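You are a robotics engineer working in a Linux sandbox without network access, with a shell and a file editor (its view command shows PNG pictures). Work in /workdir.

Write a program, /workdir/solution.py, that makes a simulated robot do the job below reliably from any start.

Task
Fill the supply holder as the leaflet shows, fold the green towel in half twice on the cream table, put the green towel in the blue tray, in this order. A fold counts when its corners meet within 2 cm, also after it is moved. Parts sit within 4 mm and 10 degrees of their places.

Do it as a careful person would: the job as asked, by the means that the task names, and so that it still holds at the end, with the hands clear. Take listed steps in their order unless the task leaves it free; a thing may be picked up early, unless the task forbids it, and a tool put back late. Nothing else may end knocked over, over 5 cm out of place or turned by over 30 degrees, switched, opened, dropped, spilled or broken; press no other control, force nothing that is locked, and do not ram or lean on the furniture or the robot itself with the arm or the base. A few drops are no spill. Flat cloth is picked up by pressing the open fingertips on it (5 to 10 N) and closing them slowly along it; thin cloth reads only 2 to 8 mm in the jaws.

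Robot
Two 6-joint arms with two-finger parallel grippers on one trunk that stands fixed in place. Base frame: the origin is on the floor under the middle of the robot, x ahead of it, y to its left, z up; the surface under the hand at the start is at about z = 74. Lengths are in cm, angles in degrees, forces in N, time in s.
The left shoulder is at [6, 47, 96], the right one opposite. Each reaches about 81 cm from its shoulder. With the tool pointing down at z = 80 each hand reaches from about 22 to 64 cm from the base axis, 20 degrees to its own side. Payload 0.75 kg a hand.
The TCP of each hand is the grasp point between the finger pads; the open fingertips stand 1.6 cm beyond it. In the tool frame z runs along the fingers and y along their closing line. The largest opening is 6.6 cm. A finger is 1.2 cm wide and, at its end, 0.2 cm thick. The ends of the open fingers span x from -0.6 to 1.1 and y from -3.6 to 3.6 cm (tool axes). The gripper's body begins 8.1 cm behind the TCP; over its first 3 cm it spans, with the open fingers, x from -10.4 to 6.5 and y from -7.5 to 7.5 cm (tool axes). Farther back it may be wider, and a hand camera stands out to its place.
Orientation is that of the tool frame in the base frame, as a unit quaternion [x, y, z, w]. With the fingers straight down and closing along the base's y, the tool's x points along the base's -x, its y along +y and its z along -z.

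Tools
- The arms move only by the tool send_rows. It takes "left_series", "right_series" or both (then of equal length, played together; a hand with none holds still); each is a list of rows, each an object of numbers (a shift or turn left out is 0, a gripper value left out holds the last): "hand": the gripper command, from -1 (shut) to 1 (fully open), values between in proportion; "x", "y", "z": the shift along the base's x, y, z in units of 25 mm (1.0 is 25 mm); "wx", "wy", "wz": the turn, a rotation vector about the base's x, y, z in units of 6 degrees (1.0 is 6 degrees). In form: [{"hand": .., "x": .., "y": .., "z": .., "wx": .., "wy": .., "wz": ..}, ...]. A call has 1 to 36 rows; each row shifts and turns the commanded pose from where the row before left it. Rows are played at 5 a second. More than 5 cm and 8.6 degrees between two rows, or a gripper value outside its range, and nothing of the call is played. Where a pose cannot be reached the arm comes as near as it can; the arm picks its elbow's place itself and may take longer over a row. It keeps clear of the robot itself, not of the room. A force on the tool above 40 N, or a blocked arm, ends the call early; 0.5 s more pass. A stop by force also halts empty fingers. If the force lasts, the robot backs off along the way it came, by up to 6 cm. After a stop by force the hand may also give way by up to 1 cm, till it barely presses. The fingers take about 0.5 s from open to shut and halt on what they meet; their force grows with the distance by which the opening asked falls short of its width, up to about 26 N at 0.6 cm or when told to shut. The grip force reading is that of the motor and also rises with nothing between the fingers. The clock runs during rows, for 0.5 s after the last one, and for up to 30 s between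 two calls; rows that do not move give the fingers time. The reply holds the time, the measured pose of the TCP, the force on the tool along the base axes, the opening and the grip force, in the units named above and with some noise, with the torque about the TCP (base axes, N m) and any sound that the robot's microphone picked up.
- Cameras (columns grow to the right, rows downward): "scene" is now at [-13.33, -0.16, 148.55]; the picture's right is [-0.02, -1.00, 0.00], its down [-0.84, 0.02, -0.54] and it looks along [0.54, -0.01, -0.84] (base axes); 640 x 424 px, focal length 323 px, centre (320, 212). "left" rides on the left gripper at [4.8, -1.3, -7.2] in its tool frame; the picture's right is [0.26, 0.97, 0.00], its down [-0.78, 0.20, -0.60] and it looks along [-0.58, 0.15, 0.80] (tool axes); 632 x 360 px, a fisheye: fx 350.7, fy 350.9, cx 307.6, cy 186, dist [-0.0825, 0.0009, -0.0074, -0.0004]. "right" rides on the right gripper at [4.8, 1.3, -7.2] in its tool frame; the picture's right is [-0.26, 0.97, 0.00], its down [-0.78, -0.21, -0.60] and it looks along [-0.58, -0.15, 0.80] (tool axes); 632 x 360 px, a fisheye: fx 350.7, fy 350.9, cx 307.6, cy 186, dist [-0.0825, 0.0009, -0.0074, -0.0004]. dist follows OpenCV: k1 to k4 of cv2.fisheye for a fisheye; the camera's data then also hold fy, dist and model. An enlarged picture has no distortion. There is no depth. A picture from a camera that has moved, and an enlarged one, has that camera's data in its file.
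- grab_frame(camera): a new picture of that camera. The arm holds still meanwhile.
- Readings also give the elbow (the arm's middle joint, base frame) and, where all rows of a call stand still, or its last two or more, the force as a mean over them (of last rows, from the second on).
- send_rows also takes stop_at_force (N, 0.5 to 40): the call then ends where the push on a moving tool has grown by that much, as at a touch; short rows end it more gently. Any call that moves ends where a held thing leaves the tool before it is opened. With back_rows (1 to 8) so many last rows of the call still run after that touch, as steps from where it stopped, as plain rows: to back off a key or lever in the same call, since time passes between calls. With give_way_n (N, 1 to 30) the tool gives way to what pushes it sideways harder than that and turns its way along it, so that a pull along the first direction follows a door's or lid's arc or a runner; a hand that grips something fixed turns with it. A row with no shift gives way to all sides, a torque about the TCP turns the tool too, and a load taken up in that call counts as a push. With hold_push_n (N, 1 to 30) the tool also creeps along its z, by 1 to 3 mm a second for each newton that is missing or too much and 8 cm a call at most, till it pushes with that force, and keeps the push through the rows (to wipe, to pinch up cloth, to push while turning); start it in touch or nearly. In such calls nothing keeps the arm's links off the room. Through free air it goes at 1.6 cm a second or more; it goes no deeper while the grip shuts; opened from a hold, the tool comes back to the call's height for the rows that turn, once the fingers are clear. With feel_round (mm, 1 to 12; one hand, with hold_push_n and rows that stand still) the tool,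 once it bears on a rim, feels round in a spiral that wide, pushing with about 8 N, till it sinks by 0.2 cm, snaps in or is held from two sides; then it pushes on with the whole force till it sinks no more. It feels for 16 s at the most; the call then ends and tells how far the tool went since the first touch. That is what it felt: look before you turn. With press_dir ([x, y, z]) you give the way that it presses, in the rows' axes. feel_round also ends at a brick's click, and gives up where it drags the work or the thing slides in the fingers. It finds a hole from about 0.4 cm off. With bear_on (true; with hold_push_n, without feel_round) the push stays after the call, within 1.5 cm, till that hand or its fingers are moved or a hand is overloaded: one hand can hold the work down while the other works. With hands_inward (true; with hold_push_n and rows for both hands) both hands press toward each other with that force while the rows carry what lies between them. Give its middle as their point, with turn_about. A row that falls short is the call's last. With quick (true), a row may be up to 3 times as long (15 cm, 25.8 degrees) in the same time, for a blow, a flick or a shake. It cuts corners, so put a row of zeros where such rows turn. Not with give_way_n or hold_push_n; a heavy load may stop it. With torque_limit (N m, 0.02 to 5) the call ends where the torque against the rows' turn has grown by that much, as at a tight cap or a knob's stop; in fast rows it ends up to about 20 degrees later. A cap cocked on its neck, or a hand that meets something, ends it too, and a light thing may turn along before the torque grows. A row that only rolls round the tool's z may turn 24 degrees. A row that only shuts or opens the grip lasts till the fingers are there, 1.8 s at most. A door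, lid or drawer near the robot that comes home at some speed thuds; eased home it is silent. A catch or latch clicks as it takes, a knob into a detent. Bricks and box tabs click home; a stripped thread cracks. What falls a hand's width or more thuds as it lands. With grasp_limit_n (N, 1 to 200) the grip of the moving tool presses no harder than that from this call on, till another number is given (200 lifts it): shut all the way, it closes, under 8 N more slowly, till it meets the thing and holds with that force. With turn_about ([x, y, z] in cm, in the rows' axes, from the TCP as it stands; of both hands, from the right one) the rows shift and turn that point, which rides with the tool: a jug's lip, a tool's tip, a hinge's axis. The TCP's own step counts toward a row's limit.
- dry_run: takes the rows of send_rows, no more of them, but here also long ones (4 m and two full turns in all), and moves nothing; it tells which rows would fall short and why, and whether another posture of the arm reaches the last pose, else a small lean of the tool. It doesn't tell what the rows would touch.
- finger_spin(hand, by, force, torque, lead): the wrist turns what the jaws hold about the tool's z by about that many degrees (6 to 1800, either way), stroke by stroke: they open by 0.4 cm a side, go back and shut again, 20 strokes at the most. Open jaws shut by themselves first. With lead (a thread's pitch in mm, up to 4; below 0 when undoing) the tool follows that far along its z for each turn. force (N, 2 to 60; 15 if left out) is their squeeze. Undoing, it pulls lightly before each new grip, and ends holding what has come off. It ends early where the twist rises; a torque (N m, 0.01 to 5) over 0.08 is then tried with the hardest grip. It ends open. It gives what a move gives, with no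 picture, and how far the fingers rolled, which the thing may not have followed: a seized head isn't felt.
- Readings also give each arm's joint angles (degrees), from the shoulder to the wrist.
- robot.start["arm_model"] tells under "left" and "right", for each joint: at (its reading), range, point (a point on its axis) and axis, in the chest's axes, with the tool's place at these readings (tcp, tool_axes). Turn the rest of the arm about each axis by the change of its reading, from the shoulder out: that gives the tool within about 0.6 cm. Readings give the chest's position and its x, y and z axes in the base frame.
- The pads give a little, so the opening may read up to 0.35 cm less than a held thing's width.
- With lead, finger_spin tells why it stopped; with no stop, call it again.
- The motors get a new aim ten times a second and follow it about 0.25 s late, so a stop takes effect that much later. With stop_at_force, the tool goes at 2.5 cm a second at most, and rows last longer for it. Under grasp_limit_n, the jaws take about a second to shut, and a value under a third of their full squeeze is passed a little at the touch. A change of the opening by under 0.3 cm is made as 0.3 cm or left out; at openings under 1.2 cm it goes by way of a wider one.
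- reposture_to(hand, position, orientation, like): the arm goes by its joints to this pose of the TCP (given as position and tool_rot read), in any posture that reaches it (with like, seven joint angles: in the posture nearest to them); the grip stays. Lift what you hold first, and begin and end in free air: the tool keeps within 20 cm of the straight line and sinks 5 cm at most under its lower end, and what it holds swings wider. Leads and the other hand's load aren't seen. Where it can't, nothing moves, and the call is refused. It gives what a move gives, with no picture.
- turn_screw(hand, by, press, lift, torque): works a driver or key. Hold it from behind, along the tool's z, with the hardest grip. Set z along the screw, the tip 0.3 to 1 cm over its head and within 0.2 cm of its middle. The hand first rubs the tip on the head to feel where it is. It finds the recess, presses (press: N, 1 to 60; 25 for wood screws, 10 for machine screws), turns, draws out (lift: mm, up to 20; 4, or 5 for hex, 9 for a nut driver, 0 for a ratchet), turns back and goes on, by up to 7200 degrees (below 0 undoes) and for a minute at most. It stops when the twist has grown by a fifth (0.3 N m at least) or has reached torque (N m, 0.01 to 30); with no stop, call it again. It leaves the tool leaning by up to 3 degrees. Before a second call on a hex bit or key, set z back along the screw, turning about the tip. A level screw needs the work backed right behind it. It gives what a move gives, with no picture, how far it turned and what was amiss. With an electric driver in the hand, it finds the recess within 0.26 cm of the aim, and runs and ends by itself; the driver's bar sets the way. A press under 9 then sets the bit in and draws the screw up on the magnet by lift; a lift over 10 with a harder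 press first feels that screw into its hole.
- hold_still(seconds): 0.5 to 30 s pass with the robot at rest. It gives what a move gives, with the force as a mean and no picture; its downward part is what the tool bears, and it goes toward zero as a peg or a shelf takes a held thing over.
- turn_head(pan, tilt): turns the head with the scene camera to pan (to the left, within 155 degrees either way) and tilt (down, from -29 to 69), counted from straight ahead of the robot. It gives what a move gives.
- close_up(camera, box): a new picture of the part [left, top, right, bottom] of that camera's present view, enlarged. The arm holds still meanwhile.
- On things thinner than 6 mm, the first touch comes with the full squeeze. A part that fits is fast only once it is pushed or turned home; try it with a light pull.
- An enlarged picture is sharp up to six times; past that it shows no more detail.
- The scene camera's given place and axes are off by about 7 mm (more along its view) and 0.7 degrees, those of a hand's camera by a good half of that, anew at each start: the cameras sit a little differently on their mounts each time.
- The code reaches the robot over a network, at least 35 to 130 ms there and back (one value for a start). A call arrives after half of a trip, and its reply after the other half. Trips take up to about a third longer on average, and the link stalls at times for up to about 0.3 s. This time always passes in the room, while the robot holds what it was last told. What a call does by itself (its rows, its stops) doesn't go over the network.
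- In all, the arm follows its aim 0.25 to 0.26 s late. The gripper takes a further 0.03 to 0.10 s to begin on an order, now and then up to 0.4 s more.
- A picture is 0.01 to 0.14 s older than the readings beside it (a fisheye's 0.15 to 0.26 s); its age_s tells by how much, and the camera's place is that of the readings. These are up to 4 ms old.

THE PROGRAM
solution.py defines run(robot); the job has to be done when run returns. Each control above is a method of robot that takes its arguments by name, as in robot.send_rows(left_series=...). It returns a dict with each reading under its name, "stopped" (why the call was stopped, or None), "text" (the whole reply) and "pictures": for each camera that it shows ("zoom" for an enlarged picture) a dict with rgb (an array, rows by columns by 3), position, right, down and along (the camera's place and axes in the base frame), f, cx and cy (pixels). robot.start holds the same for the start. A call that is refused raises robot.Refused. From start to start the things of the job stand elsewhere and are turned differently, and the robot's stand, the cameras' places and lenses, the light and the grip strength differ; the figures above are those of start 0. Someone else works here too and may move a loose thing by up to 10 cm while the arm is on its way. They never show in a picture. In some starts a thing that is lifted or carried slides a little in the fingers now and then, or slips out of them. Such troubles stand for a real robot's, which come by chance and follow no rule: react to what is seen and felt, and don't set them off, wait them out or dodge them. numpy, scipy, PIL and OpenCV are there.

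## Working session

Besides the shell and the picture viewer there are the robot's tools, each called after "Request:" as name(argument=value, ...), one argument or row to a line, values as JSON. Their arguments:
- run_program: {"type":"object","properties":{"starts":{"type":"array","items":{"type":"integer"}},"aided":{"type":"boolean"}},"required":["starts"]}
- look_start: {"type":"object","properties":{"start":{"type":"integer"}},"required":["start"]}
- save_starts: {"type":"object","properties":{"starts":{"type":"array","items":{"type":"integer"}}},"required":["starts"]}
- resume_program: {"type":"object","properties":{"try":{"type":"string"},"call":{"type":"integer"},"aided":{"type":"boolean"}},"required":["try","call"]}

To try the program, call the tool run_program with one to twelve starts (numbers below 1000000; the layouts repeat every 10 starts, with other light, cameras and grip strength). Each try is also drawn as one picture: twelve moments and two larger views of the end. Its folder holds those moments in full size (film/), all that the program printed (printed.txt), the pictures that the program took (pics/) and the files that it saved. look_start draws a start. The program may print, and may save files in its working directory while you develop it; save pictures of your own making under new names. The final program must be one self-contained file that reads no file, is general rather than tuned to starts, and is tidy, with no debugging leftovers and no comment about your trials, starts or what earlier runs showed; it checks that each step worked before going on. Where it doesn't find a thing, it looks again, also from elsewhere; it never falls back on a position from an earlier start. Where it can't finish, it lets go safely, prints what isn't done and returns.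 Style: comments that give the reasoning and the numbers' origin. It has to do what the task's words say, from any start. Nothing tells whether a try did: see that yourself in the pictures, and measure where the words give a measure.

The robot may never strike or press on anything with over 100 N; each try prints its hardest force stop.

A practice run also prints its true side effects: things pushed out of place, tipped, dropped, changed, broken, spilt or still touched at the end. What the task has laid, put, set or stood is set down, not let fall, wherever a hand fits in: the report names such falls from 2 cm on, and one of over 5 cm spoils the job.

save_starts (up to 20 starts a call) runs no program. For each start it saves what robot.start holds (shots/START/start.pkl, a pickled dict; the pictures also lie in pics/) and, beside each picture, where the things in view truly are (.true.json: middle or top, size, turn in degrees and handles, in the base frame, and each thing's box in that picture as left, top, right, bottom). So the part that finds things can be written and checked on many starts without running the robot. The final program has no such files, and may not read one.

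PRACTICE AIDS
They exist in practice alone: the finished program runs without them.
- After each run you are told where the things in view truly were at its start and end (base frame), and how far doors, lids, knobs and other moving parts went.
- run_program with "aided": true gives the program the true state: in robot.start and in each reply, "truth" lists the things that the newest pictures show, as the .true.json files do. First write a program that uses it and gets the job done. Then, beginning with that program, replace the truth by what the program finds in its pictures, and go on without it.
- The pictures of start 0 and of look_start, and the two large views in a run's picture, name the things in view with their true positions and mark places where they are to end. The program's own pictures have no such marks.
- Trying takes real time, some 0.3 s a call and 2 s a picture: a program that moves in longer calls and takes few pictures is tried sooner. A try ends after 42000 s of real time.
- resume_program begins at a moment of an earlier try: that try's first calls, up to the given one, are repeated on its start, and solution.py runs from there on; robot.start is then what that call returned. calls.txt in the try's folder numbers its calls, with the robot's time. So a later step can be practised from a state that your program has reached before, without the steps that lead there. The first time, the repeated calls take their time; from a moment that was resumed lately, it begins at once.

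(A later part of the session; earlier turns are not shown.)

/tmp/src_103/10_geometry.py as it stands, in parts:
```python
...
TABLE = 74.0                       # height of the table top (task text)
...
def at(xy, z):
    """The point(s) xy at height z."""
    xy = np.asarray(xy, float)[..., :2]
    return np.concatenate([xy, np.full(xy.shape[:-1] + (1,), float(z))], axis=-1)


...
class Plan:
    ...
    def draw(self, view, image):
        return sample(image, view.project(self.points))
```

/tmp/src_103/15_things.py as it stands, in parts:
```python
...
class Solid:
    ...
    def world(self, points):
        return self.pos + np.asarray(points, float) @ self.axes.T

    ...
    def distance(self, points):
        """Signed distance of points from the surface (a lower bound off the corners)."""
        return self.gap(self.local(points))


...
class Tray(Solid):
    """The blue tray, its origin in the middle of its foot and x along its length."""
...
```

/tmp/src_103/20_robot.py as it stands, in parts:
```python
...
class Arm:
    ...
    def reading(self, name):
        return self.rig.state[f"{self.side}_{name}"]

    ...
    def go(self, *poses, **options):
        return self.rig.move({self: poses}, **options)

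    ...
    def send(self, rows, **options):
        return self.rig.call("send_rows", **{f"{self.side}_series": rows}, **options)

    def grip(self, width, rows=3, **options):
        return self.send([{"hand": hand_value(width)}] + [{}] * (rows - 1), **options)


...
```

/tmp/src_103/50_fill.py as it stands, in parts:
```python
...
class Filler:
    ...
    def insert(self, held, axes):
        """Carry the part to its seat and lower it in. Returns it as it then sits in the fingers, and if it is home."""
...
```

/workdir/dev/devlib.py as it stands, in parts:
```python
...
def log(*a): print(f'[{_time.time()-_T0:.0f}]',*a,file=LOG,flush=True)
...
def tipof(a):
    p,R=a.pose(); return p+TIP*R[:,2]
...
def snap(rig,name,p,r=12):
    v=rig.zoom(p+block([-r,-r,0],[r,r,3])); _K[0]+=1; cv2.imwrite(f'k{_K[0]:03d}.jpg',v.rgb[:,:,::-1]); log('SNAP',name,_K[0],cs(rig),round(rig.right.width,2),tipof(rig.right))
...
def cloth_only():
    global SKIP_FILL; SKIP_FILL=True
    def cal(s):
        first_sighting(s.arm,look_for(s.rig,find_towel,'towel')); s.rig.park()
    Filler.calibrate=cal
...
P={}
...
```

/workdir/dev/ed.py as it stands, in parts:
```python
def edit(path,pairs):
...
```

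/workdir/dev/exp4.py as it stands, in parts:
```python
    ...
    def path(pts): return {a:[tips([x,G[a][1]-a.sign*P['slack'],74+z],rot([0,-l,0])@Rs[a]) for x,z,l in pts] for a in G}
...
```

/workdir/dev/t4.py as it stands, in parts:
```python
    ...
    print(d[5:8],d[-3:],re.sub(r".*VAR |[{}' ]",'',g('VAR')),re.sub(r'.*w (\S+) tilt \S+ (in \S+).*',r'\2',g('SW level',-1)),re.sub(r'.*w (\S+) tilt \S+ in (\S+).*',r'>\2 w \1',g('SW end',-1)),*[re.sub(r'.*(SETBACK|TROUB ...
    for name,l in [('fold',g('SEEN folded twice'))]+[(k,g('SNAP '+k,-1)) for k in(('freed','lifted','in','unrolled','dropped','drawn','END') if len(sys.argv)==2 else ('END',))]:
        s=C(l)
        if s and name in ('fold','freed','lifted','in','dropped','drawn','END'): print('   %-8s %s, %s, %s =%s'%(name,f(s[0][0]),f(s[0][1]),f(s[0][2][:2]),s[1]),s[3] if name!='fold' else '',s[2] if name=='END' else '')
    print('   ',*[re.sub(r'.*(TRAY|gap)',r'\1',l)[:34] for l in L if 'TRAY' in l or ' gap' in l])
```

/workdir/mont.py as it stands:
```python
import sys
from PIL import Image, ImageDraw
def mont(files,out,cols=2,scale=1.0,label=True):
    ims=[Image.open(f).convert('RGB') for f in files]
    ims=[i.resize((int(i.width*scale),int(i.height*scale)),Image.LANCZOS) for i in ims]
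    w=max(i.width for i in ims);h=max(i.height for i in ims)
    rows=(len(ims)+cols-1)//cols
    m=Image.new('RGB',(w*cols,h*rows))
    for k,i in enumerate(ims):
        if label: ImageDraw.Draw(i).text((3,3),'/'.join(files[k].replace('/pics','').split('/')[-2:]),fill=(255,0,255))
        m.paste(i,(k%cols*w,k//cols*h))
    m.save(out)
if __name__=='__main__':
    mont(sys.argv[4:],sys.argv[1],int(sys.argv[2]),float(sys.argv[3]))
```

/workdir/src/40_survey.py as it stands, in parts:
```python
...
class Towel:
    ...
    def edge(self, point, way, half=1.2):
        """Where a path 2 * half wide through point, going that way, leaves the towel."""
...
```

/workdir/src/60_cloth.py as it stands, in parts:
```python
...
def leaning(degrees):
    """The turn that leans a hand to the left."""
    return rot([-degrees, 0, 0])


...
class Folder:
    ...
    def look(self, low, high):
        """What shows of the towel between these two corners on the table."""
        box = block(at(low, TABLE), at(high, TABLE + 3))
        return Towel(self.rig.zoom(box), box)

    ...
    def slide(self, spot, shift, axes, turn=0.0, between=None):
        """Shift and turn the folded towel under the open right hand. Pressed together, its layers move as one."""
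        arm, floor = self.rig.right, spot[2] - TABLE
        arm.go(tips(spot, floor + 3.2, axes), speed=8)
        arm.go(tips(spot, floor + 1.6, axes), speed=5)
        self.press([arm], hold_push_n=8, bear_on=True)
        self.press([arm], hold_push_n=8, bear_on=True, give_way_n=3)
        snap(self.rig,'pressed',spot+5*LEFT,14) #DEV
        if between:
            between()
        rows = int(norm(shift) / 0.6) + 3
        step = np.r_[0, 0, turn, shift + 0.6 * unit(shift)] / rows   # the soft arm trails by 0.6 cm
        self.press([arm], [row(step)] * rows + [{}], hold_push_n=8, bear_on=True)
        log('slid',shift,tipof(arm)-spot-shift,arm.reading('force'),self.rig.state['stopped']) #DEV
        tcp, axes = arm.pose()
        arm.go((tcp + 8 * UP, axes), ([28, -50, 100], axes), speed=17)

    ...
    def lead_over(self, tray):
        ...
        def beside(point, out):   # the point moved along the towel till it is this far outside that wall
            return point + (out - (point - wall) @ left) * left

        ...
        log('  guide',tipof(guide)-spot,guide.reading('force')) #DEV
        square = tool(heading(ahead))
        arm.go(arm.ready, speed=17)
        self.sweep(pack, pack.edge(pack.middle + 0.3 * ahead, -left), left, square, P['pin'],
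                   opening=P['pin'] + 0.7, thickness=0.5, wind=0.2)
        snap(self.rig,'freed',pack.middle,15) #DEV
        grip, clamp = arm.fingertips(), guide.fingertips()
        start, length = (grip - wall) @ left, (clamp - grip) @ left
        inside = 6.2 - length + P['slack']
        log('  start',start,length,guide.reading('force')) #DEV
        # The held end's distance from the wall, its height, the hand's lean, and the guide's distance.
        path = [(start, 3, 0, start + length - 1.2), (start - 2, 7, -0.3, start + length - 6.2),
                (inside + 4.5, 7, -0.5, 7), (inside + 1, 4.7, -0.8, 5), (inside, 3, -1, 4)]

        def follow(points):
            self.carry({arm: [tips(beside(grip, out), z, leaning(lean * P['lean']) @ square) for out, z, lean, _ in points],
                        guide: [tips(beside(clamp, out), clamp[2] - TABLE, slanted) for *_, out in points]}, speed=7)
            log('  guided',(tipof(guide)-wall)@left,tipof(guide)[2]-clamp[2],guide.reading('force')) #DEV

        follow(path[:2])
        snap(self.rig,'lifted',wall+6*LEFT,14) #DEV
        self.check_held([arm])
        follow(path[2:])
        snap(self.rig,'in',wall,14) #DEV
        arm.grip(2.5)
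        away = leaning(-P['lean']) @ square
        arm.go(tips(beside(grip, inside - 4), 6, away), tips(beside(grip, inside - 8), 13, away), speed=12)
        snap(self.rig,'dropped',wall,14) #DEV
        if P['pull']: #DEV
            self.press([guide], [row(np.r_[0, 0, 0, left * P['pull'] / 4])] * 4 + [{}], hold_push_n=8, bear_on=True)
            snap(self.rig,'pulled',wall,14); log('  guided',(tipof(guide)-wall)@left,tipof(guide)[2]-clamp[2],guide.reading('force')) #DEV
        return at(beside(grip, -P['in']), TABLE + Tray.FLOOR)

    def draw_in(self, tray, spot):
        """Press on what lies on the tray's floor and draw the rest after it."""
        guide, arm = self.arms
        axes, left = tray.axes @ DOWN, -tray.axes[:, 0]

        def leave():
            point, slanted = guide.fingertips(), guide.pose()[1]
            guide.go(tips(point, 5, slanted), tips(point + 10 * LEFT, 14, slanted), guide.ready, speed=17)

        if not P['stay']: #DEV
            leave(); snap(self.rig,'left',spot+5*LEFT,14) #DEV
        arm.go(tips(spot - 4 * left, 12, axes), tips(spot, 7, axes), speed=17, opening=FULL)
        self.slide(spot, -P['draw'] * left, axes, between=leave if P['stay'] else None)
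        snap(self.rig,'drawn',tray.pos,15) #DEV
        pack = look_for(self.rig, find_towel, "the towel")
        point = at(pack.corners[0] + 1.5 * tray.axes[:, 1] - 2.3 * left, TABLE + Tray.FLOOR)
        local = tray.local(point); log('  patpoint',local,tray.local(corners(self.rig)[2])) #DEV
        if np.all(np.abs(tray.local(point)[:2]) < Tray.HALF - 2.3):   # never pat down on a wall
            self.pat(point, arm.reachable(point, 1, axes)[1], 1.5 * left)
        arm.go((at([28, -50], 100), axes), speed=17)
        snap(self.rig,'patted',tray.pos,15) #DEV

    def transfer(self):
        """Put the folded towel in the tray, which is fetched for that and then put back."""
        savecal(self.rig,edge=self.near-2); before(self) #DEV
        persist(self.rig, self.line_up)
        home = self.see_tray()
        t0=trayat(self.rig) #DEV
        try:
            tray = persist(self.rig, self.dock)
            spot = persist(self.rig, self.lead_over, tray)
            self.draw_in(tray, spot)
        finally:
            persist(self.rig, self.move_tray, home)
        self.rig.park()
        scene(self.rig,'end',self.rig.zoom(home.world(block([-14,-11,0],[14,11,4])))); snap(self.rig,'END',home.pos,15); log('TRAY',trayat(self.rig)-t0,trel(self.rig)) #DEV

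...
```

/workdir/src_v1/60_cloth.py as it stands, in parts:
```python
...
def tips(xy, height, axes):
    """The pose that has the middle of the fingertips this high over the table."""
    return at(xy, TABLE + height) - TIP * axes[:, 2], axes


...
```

View /tmp/m.jpg

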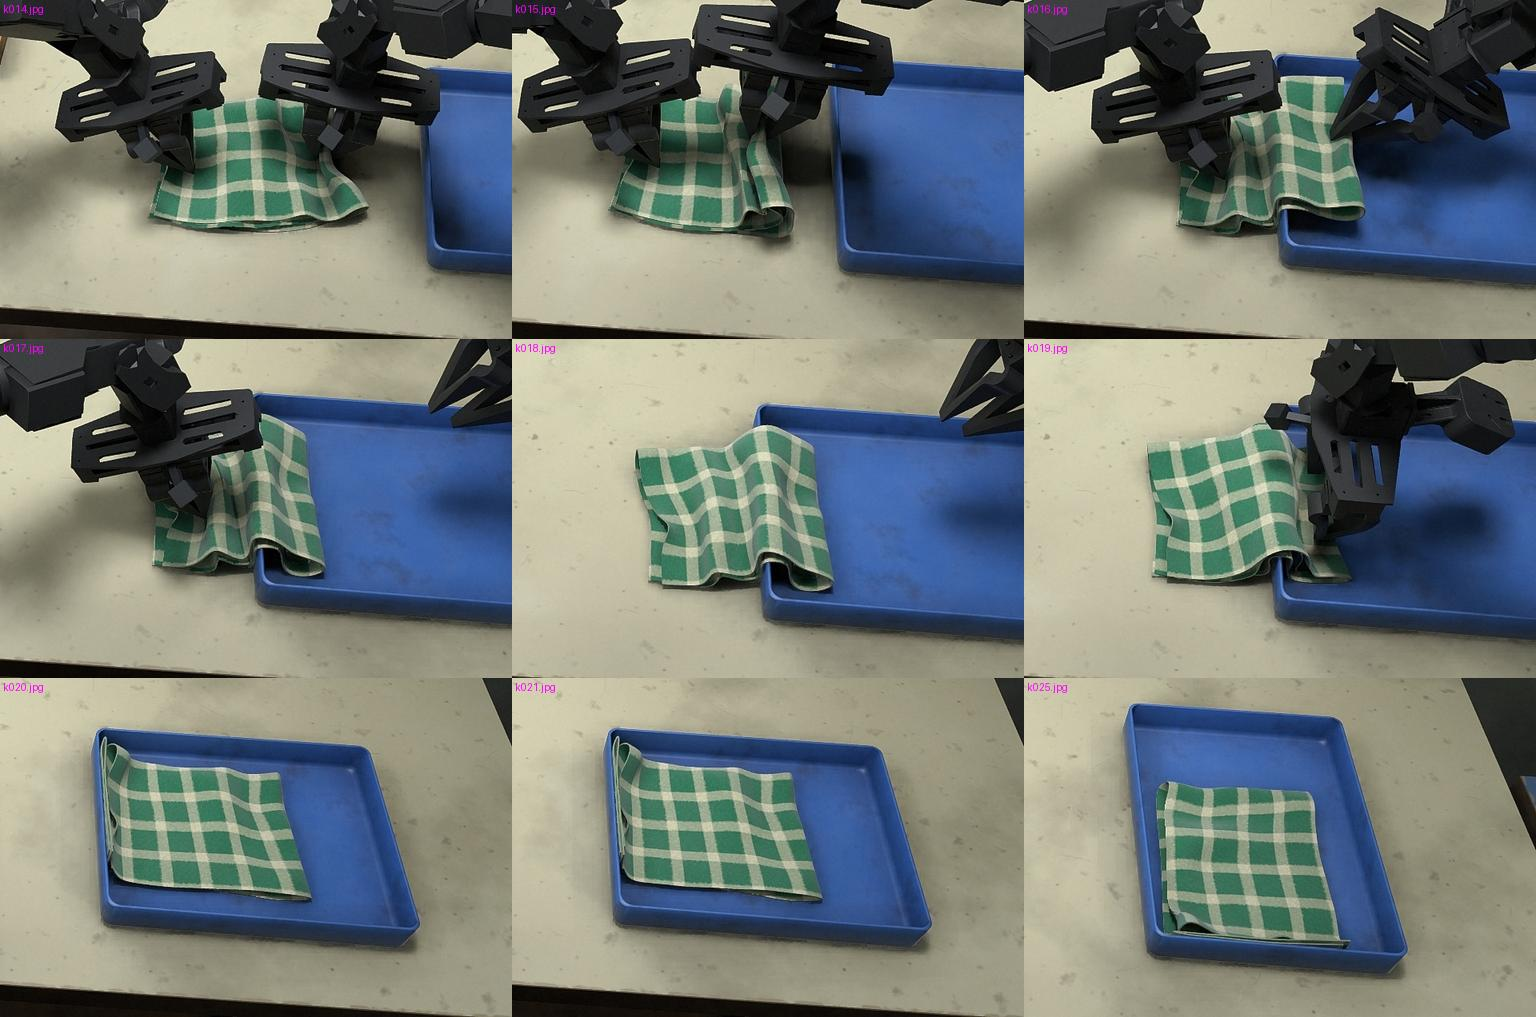

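```bash
cd /workdir && for s in 463 465 466 467; do grep -E "SNAP (in|dropped|pulled|left|pressed|drawn|patted)" runs/104_start$s/log.txt | tail -6 | cut -c1-150; done; python3 - <<'E'
import re,sys
sys.path.insert(0,'.')
from mont import mont
F=[]
for s in (463,465,466,467):
    d=f'runs/104_start{s}/'; L=open(d+'log.txt').read()
    for k in ('in','dropped','pressed','drawn'):
        F.append(d+'k%03d.jpg'%int(re.findall(rf'SNAP {k} (\d+)',L)[-1]))
mont(F,'/tmp/m.jpg',4,0.7)
E
```

```text
[395] SNAP pressed 8 [35.7, -0.3, 74.2]+[[-0.1, -0.3, 0.2], [-0.4, -0.9, 1.1], [0.1, -1.3, -0.1]] max 1.5 top 76.4 6.57 [41.   -9.98 74.48]
[551] SNAP in 16 [34.9, -8.4, 74.5]+[[0.1, -0.3, 0.1], [-0.2, -0.8, 0.2], [0.3, -1.3, -0.4]] max 1.4 top 79.8 0.99 [ 41.42 -20.37  77.77]
[569] SNAP dropped 17 [34.9, -8.4, 74.5]+[[0.0, -0.3, 0.1], [-0.2, -0.8, 0.2], [0.3, -1.3, -0.4]] max 1.4 top 78.8 2.51 [ 41.72 -28.61  87.05]
[631] SNAP pressed 18 [34.9, -8.5, 74.5]+[[0.0, -0.3, 0.1], [-0.3, -0.8, 0.3], [0.3, -1.3, -0.4]] max 1.4 top 79.0 6.54 [ 41.53 -19.53  74.85]
[715] SNAP drawn 19 [36.4, -15.4, 78.0]+[[0.5, -0.2, 0.0], [-1.5, -1.3, -2.4], [-0.2, -0.1, -1.8]] max 3.3 top 78.0 6.54 [ 28.27 -50.57  98.25]
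[736] SNAP patted 20 [36.2, -15.5, 76.8]+[[0.5, -0.1, 0.2], [-1.2, -1.2, -1.5], [-0.1, 0.0, -2.1]] max 2.6 top 77.5 0.0 [ 28.26 -49.74  99.18]
[423] SNAP pressed 8 [32.6, 2.0, 74.2]+[[0.9, 0.1, 0.2], [0.7, -0.4, 1.0], [0.2, -1.3, -0.1]] max 1.6 top 76.2 6.57 [ 40.47 -10.2   74.64]
[621] SNAP in 16 [33.1, -6.0, 74.3]+[[1.0, 0.2, 0.3], [0.7, -0.3, 0.6], [0.5, -1.2, -0.2]] max 1.6 top 80.0 0.31 [ 42.37 -19.7   77.83]
[638] SNAP dropped 17 [33.1, -6.0, 74.3]+[[1.0, 0.1, 0.3], [0.7, -0.3, 0.6], [0.5, -1.2, -0.2]] max 1.5 top 78.8 2.51 [ 42.42 -27.92  86.88]
[697] SNAP pressed 18 [33.1, -6.0, 74.3]+[[1.0, 0.1, 0.3], [0.7, -0.4, 0.6], [0.5, -1.3, -0.2]] max 1.6 top 78.5 6.6 [ 42.42 -19.92  75.09]
[770] SNAP drawn 19 [33.9, -13.3, 77.1]+[[1.1, -0.1, 0.0], [0.4, -0.9, -1.0], [0.5, 0.0, -0.6]] max 1.5 top 77.3 6.6 [ 28.22 -50.7   98.29]
[793] SNAP patted 20 [33.9, -13.3, 76.6]+[[1.0, -0.1, 0.1], [0.4, -0.7, -0.9], [0.5, 0.0, -0.5]] max 1.3 top 77.3 0.0 [ 28.18 -49.67  99.1 ]
[573] SNAP dropped 17 [35.0, -7.0, 74.5]+[[0.0, -0.6, 0.0], [0.3, -0.8, 0.4], [0.3, -1.2, -0.4]] max 1.3 top 78.9 2.53 [ 42.15 -28.46  86.98]
[581] SNAP pulled 18 [34.2, -6.1, 74.5]+[[0.0, -0.7, 0.0], [0.3, -0.8, 0.4], [0.3, -1.2, -0.4]] max 1.3 top 78.9 2.53 [ 42.16 -28.44  87.04]
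[589] SNAP left 19 [33.7, -5.3, 74.3]+[[0.0, -0.7, 0.2], [0.3, -0.6, 0.3], [0.3, -1.2, -0.2]] max 1.3 top 78.9 2.53 [ 42.27 -28.42  87.16]
[624] SNAP pressed 20 [33.7, -5.3, 74.3]+[[0.1, -0.7, 0.2], [0.1, -1.5, 0.3], [0.4, -1.2, -0.2]] max 1.5 top 79.4 6.53 [ 42.18 -19.88  75.04]
[670] SNAP drawn 21 [37.4, -14.2, 78.5]+[[-0.8, 0.1, -1.3], [-2.0, -0.7, -2.9], [0.1, 0.2, -1.0]] max 3.6 top 78.5 6.54 [ 28.11 -50.93  98.34]
[694] SNAP patted 22 [37.5, -14.2, 77.9]+[[-0.8, 0.1, -1.3], [-2.1, -0.7, -2.4], [0.2, 0.2, -1.2]] max 3.3 top 77.9 0.0 [ 28.13 -49.77  99.12]
[594] SNAP in 16 [39.2, -6.8, 74.2]+[[0.4, -0.4, 0.3], [0.8, 0.0, 0.4], [0.5, -1.1, -0.1]] max 1.2 top 80.9 0.4 [ 48.81 -18.52  77.87]
[612] SNAP dropped 17 [39.2, -6.8, 74.2]+[[0.4, -0.4, 0.3], [0.8, -0.1, 0.4], [0.5, -1.1, -0.1]] max 1.2 top 78.5 2.48 [ 49.11 -26.73  86.89]
[620] SNAP left 18 [38.4, -6.9, 74.2]+[[0.5, -0.4, 0.3], [0.7, -0.1, 0.9], [0.6, -1.1, -0.1]] max 1.4 top 78.6 2.48 [ 49.19 -26.75  87.05]
[657] SNAP pressed 19 [39.0, -6.6, 74.2]+[[0.6, -0.4, 0.2], [0.8, -0.1, 0.3], [0.6, -1.2, -0.1]] max 1.3 top 79.1 6.56 [ 48.93 -19.51  75.14]
[705] SNAP drawn 20 [41.3, -14.1, 77.1]+[[0.6, -0.3, -0.3], [-0.6, -1.0, -1.5], [0.6, 0.0, -0.6]] max 1.9 top 77.7 6.56 [ 28.42 -50.98  98.62]
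[729] SNAP patted 21 [41.3, -14.2, 76.5]+[[0.7, -0.1, 0.1], [-0.6, -0.9, -1.2], [0.5, 0.1, -0.4]] max 2.0 top 77.7 0.0 [ 28.24 -49.8   99.29]
```

View /tmp/m.jpg

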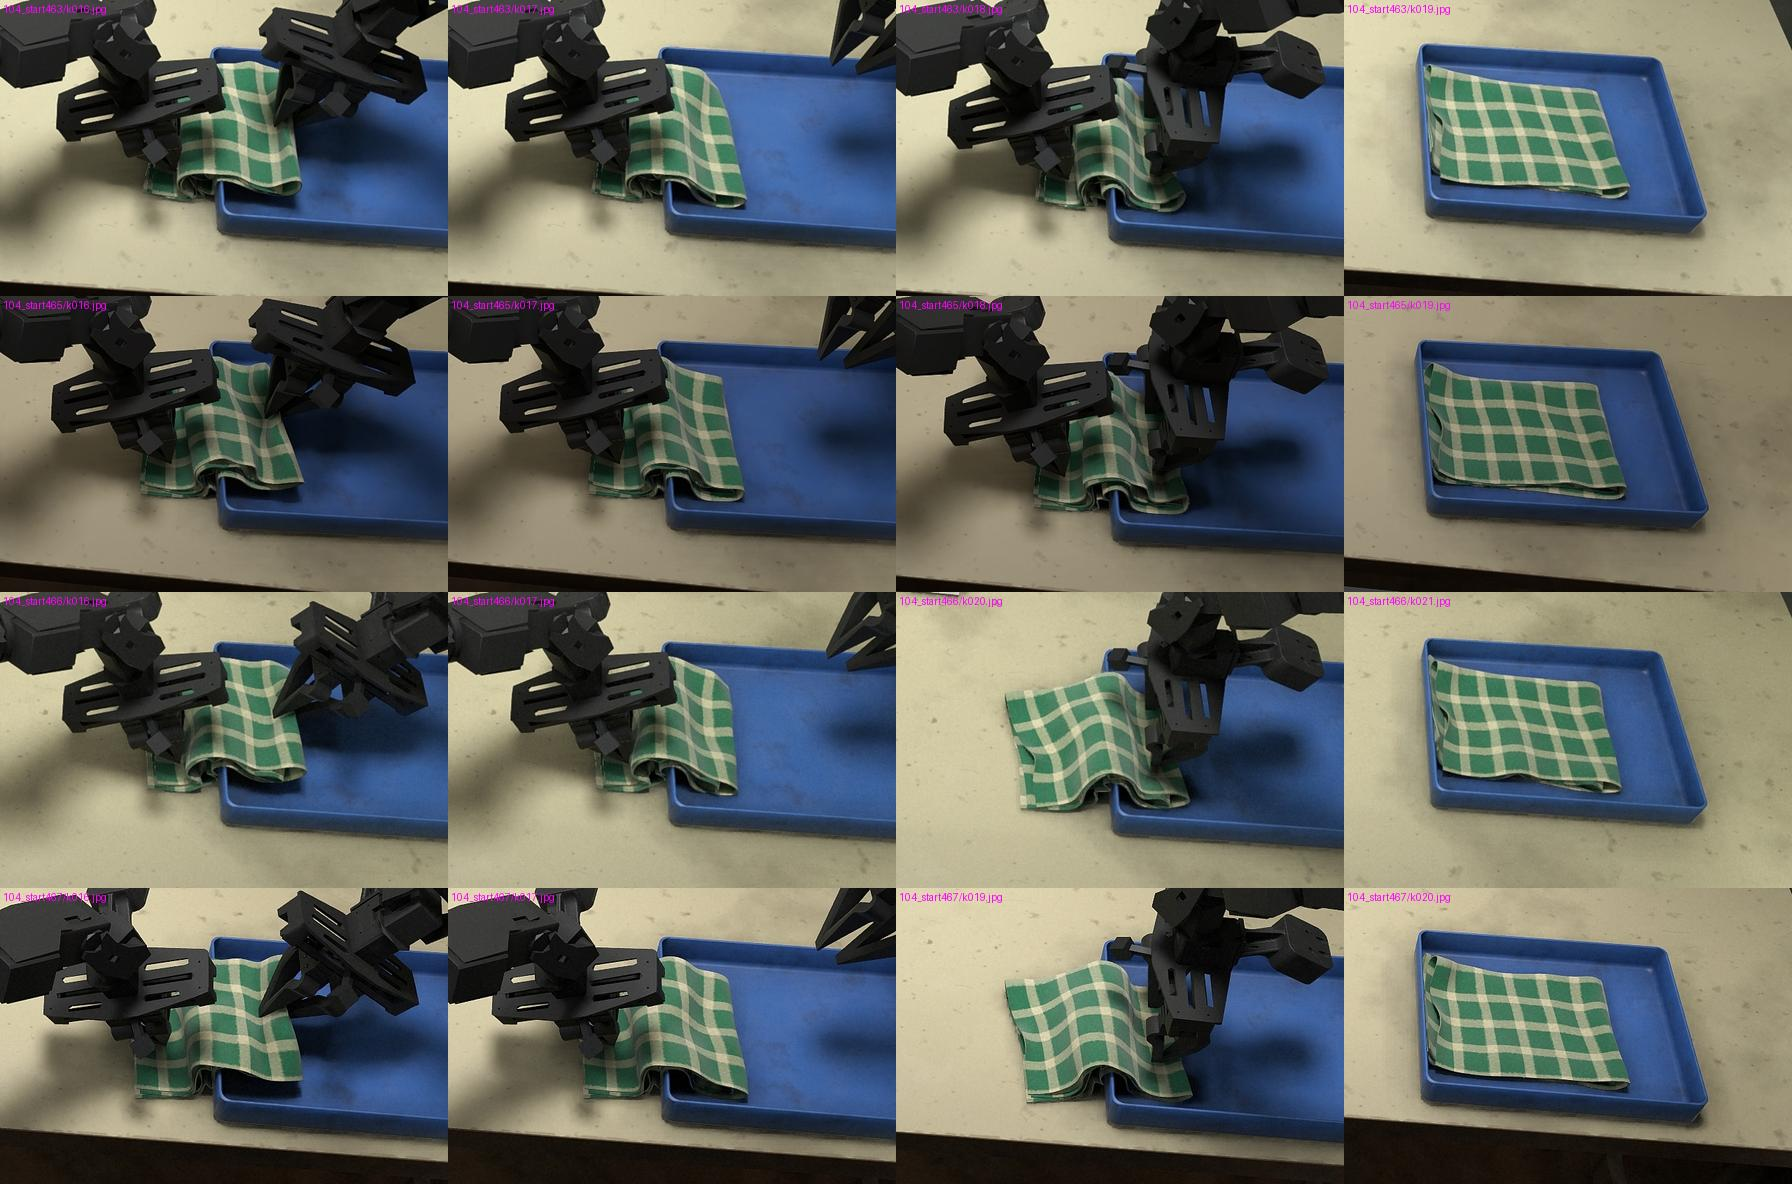

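```bash
cd /workdir && python3 - <<'E'
import sys; sys.path.insert(0,'dev')
from ed import edit
edit('src/60_cloth.py',[
(("        inside = 6.2 - length + P['slack']","        def follow(points):"),'''        inside = 6.2 - length + P['slack']
        log('  start',start,length,guide.reading('force')) #DEV
        # The held end's distance from the wall, its height, the hand's lean, and the guide's distance.
        path = [(start - 0.5, 3, 0, start + length - 0.3), (start - 3, 8, -0.3, start + length - 4.2),
                (inside + 7, 8, -0.5, 9), (inside + 2, 5, -0.8, 5.5), (inside, 2.5, -1, 4.5)]

'''),
(("        arm.grip(2.5)\n        away","        snap(self.rig,'dropped'"),'''        away = leaning(-P['lean']) @ square
        if P['sq']: #DEV
            arm.send([{}] * 2, grasp_limit_n=P['sq'])
            for _ in range(3):
                arm.go(tips(beside(grip, inside - 3.5), 2.5, away), speed=2.5)
                log('  squeegee',(tipof(arm)-wall)@left,arm.width,arm.reading('gripper_force'),arm.reading('force'),self.rig.state['stopped']) #DEV
                if not self.rig.state['stopped']: break
            snap(self.rig,'wiped',wall,14) #DEV
        arm.grip(2.5, grasp_limit_n=200)
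        arm.go(tips(beside(grip, inside - 3), 6, away), tips(beside(grip, inside - 8), 13, away), speed=12)
'''),
(("        if P['pull']: #DEV","    def draw_in"),'''        middle = at(tray.world([-4, 0, 0]), TABLE)
        end = self.look(middle - [8, 6, 0], middle + [8, 6, 0]).edge(at(beside(grip, -5), TABLE), -left, 3) + 0.7 * left
        log('  end',(end-wall)@left) #DEV
        return at(end + P['in'] * left, TABLE + Tray.FLOOR), 2 * Tray.HALF[0] - 1.5 + (end - wall) @ left

'''),
("def draw_in(self, tray, spot):","def draw_in(self, tray, spot, draw):"),
("-P['draw'] * left","-draw * left"),
("self.draw_in(tray, spot)","self.draw_in(tray, *spot)"),
])
s=open('dev/t4.py').read()
s=s.replace("('freed','lifted','in','unrolled','dropped','drawn','END')","('in','wiped','pressed','drawn','patted')").replace("name in ('fold','freed','lifted','in','dropped','drawn','END')","True").replace("if 'TRAY' in l or ' gap' in l","if 'TRAY ' in l or '  end ' in l or 'patpoint' in l").replace("r'.*(TRAY|gap)'","r'.*(TRAY|end|patpoint)'").replace("else ('END',)","else ('patted',)").replace("name=='END'","name=='patted'")
open('dev/t4.py','w').write(s)
E
cat > dev/exp59.py <<'E'
_run=run
def run(robot):
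    P.update(draw(robot,gx=[4,6.3],slack=[-2.5,-3.7],lean=[12,35],sq=[0,0,2]),pin=4.6,stay=1); P['in']=4
    log('VAR',P)
    cloth_only(); return _run(robot)
E
cat > dev/mm.py <<'E'
import re,sys,glob
sys.path.insert(0,'/workdir')
from mont import mont
# mm.py RUN starts(comma or all) names(comma) scale
n,starts,names=sys.argv[1],sys.argv[2],sys.argv[3].split(',')
F=[]
for d in sorted(glob.glob(f'/workdir/runs/{n}_*')):
    if starts!='all' and d[-3:] not in starts.split(','): continue
    L=open(d+'/log.txt').read()
    for k in names:
        m=re.findall(rf'SNAP {k} (\d+)',L)
        F.append(d+'/k%03d.jpg'%int(m[-1] if m else 1))
mont(F,'/tmp/m.jpg',len(names) if len(names)>2 else 4,float(sys.argv[4]))
E
./build.sh dev/exp59.py && python3 dev/mock.py; python3 dev/lint.py; tail -12 /tmp/mock/log.txt | cut -c1-100
```

```text
undefined {'CAL'}
unused ['st', 'fold_err', 'tpart', 'loadcal', 'saveview', 'after', 'rel']
self? set()
[2]   guided 4.499999999999991 0.0 [0.5, -0.2, -0.6]
[2] SNAP in 8 [0.0, 0.0, 0.0]+[[0.0, 0.0, 0.0], [0.0, 0.0, 0.0], [0.0, 0.0, 0.0]] max 0.0 top 75 0.6
[2]   squeegee -33.79615553651774 0.6 0.2 [0.0, -0.1, -0.3] None
[2] SNAP wiped 9 [0.0, 0.0, 0.0]+[[0.0, 0.0, 0.0], [0.0, 0.0, 0.0], [0.0, 0.0, 0.0]] max 0.0 top 75 
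[2] SNAP dropped 10 [0.0, 0.0, 0.0]+[[0.0, 0.0, 0.0], [0.0, 0.0, 0.0], [0.0, 0.0, 0.0]] max 0.0 top 
[2]   end 5.197206497915977
[2] SNAP pressed 11 [0.0, 0.0, 0.0]+[[0.0, 0.0, 0.0], [0.0, 0.0, 0.0], [0.0, 0.0, 0.0]] max 0.0 top 
[2]   tray grip 0.6 0.2 [-0.   -9.85  1.7 ] [0.0, -0.1, -0.3]
[2]   tray led 0.6 [-0.   -9.85  1.7 ] [-0.  0. -0.] [0.0, -0.1, -0.3] None
[2] SNAP led 12 [0.0, 0.0, 0.0]+[[0.0, 0.0, 0.0], [0.0, 0.0, 0.0], [0.0, 0.0, 0.0]] max 0.0 top 75 0
[2]   true tray {'name': 'blue tray', 'centre': [45, -33, 75]}
[2] TRAYMOVE [0. 0. 0.] 0.0 {'name': 'blue tray', 'centre': [45, -33, 75]}Traceback (most recent call last):
  File "/workdir/dev/mock.py", line 48, in <module>
    r=Robot(); G['run'](r); print('mock ok, calls',r.n)
               ~~~~~~~~^^^
  File "solution.py", line 2238, in run
    cloth_only(); return _run(robot)
                         ~~~~^^^^^^^
  File "solution.py", line 2124, in run
    folder.transfer()
    ~~~~~~~~~~~~~~~^^
  File "solution.py", line 2078, in transfer
    self.draw_in(tray, *spot)
    ~~~~~~~~~~~~^^^^^^^^^^^^^
  File "solution.py", line 2059, in draw_in
    self.slide(spot, -draw * left, axes, between=leave if P['stay'] else None)
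    ~~~~~~~~~~^^^^^^^^^^^^^^^^^^^^^^^^^^^^^^^^^^^^^^^^^^^^^^^^^^^^^^^^^^^^^^^^
  File "solution.py", line 1939, in slide
    self.press([arm], [row(step)] * rows + [{}], hold_push_n=8, bear_on=True)
    ~~~~~~~~~~^^^^^^^^^^^^^^^^^^^^^^^^^^^^^^^^^^^^^^^^^^^^^^^^^^^^^^^^^^^^^^^
  File "solution.py", line 1707, in press
    return self.rig.call("send_rows", **series, press_dir=[0, 0, -1],
           ~~~~~~~~~~~~~^^^^^^^^^^^^^^^^^^^^^^^^^^^^^^^^^^^^^^^^^^^^^
                         **{"hold_push_n": PRESS, **options})["stopped"]
                         ^^^^^^^^^^^^^^^^^^^^^^^^^^^^^^^^^^^^
  File "solution.py", line 737, in call
    reply = getattr(self.robot, name)(**arguments)
  File "/workdir/dev/mock.py", line 16, in send_rows
    assert 1<=len(rows)<=36,len(rows)
           ^^^^^^^^^^^^^^^^
AssertionError: 53
```

```bash
cd /workdir && sed -i 's|rows = int(norm(shift) / 0.6) + 3|rows = min(int(norm(shift) / 0.6) + 3, 35)|' src/60_cloth.py && ./build.sh dev/exp59.py && python3 dev/mock.py
```

```text
All done.
mock ok, calls 171
```

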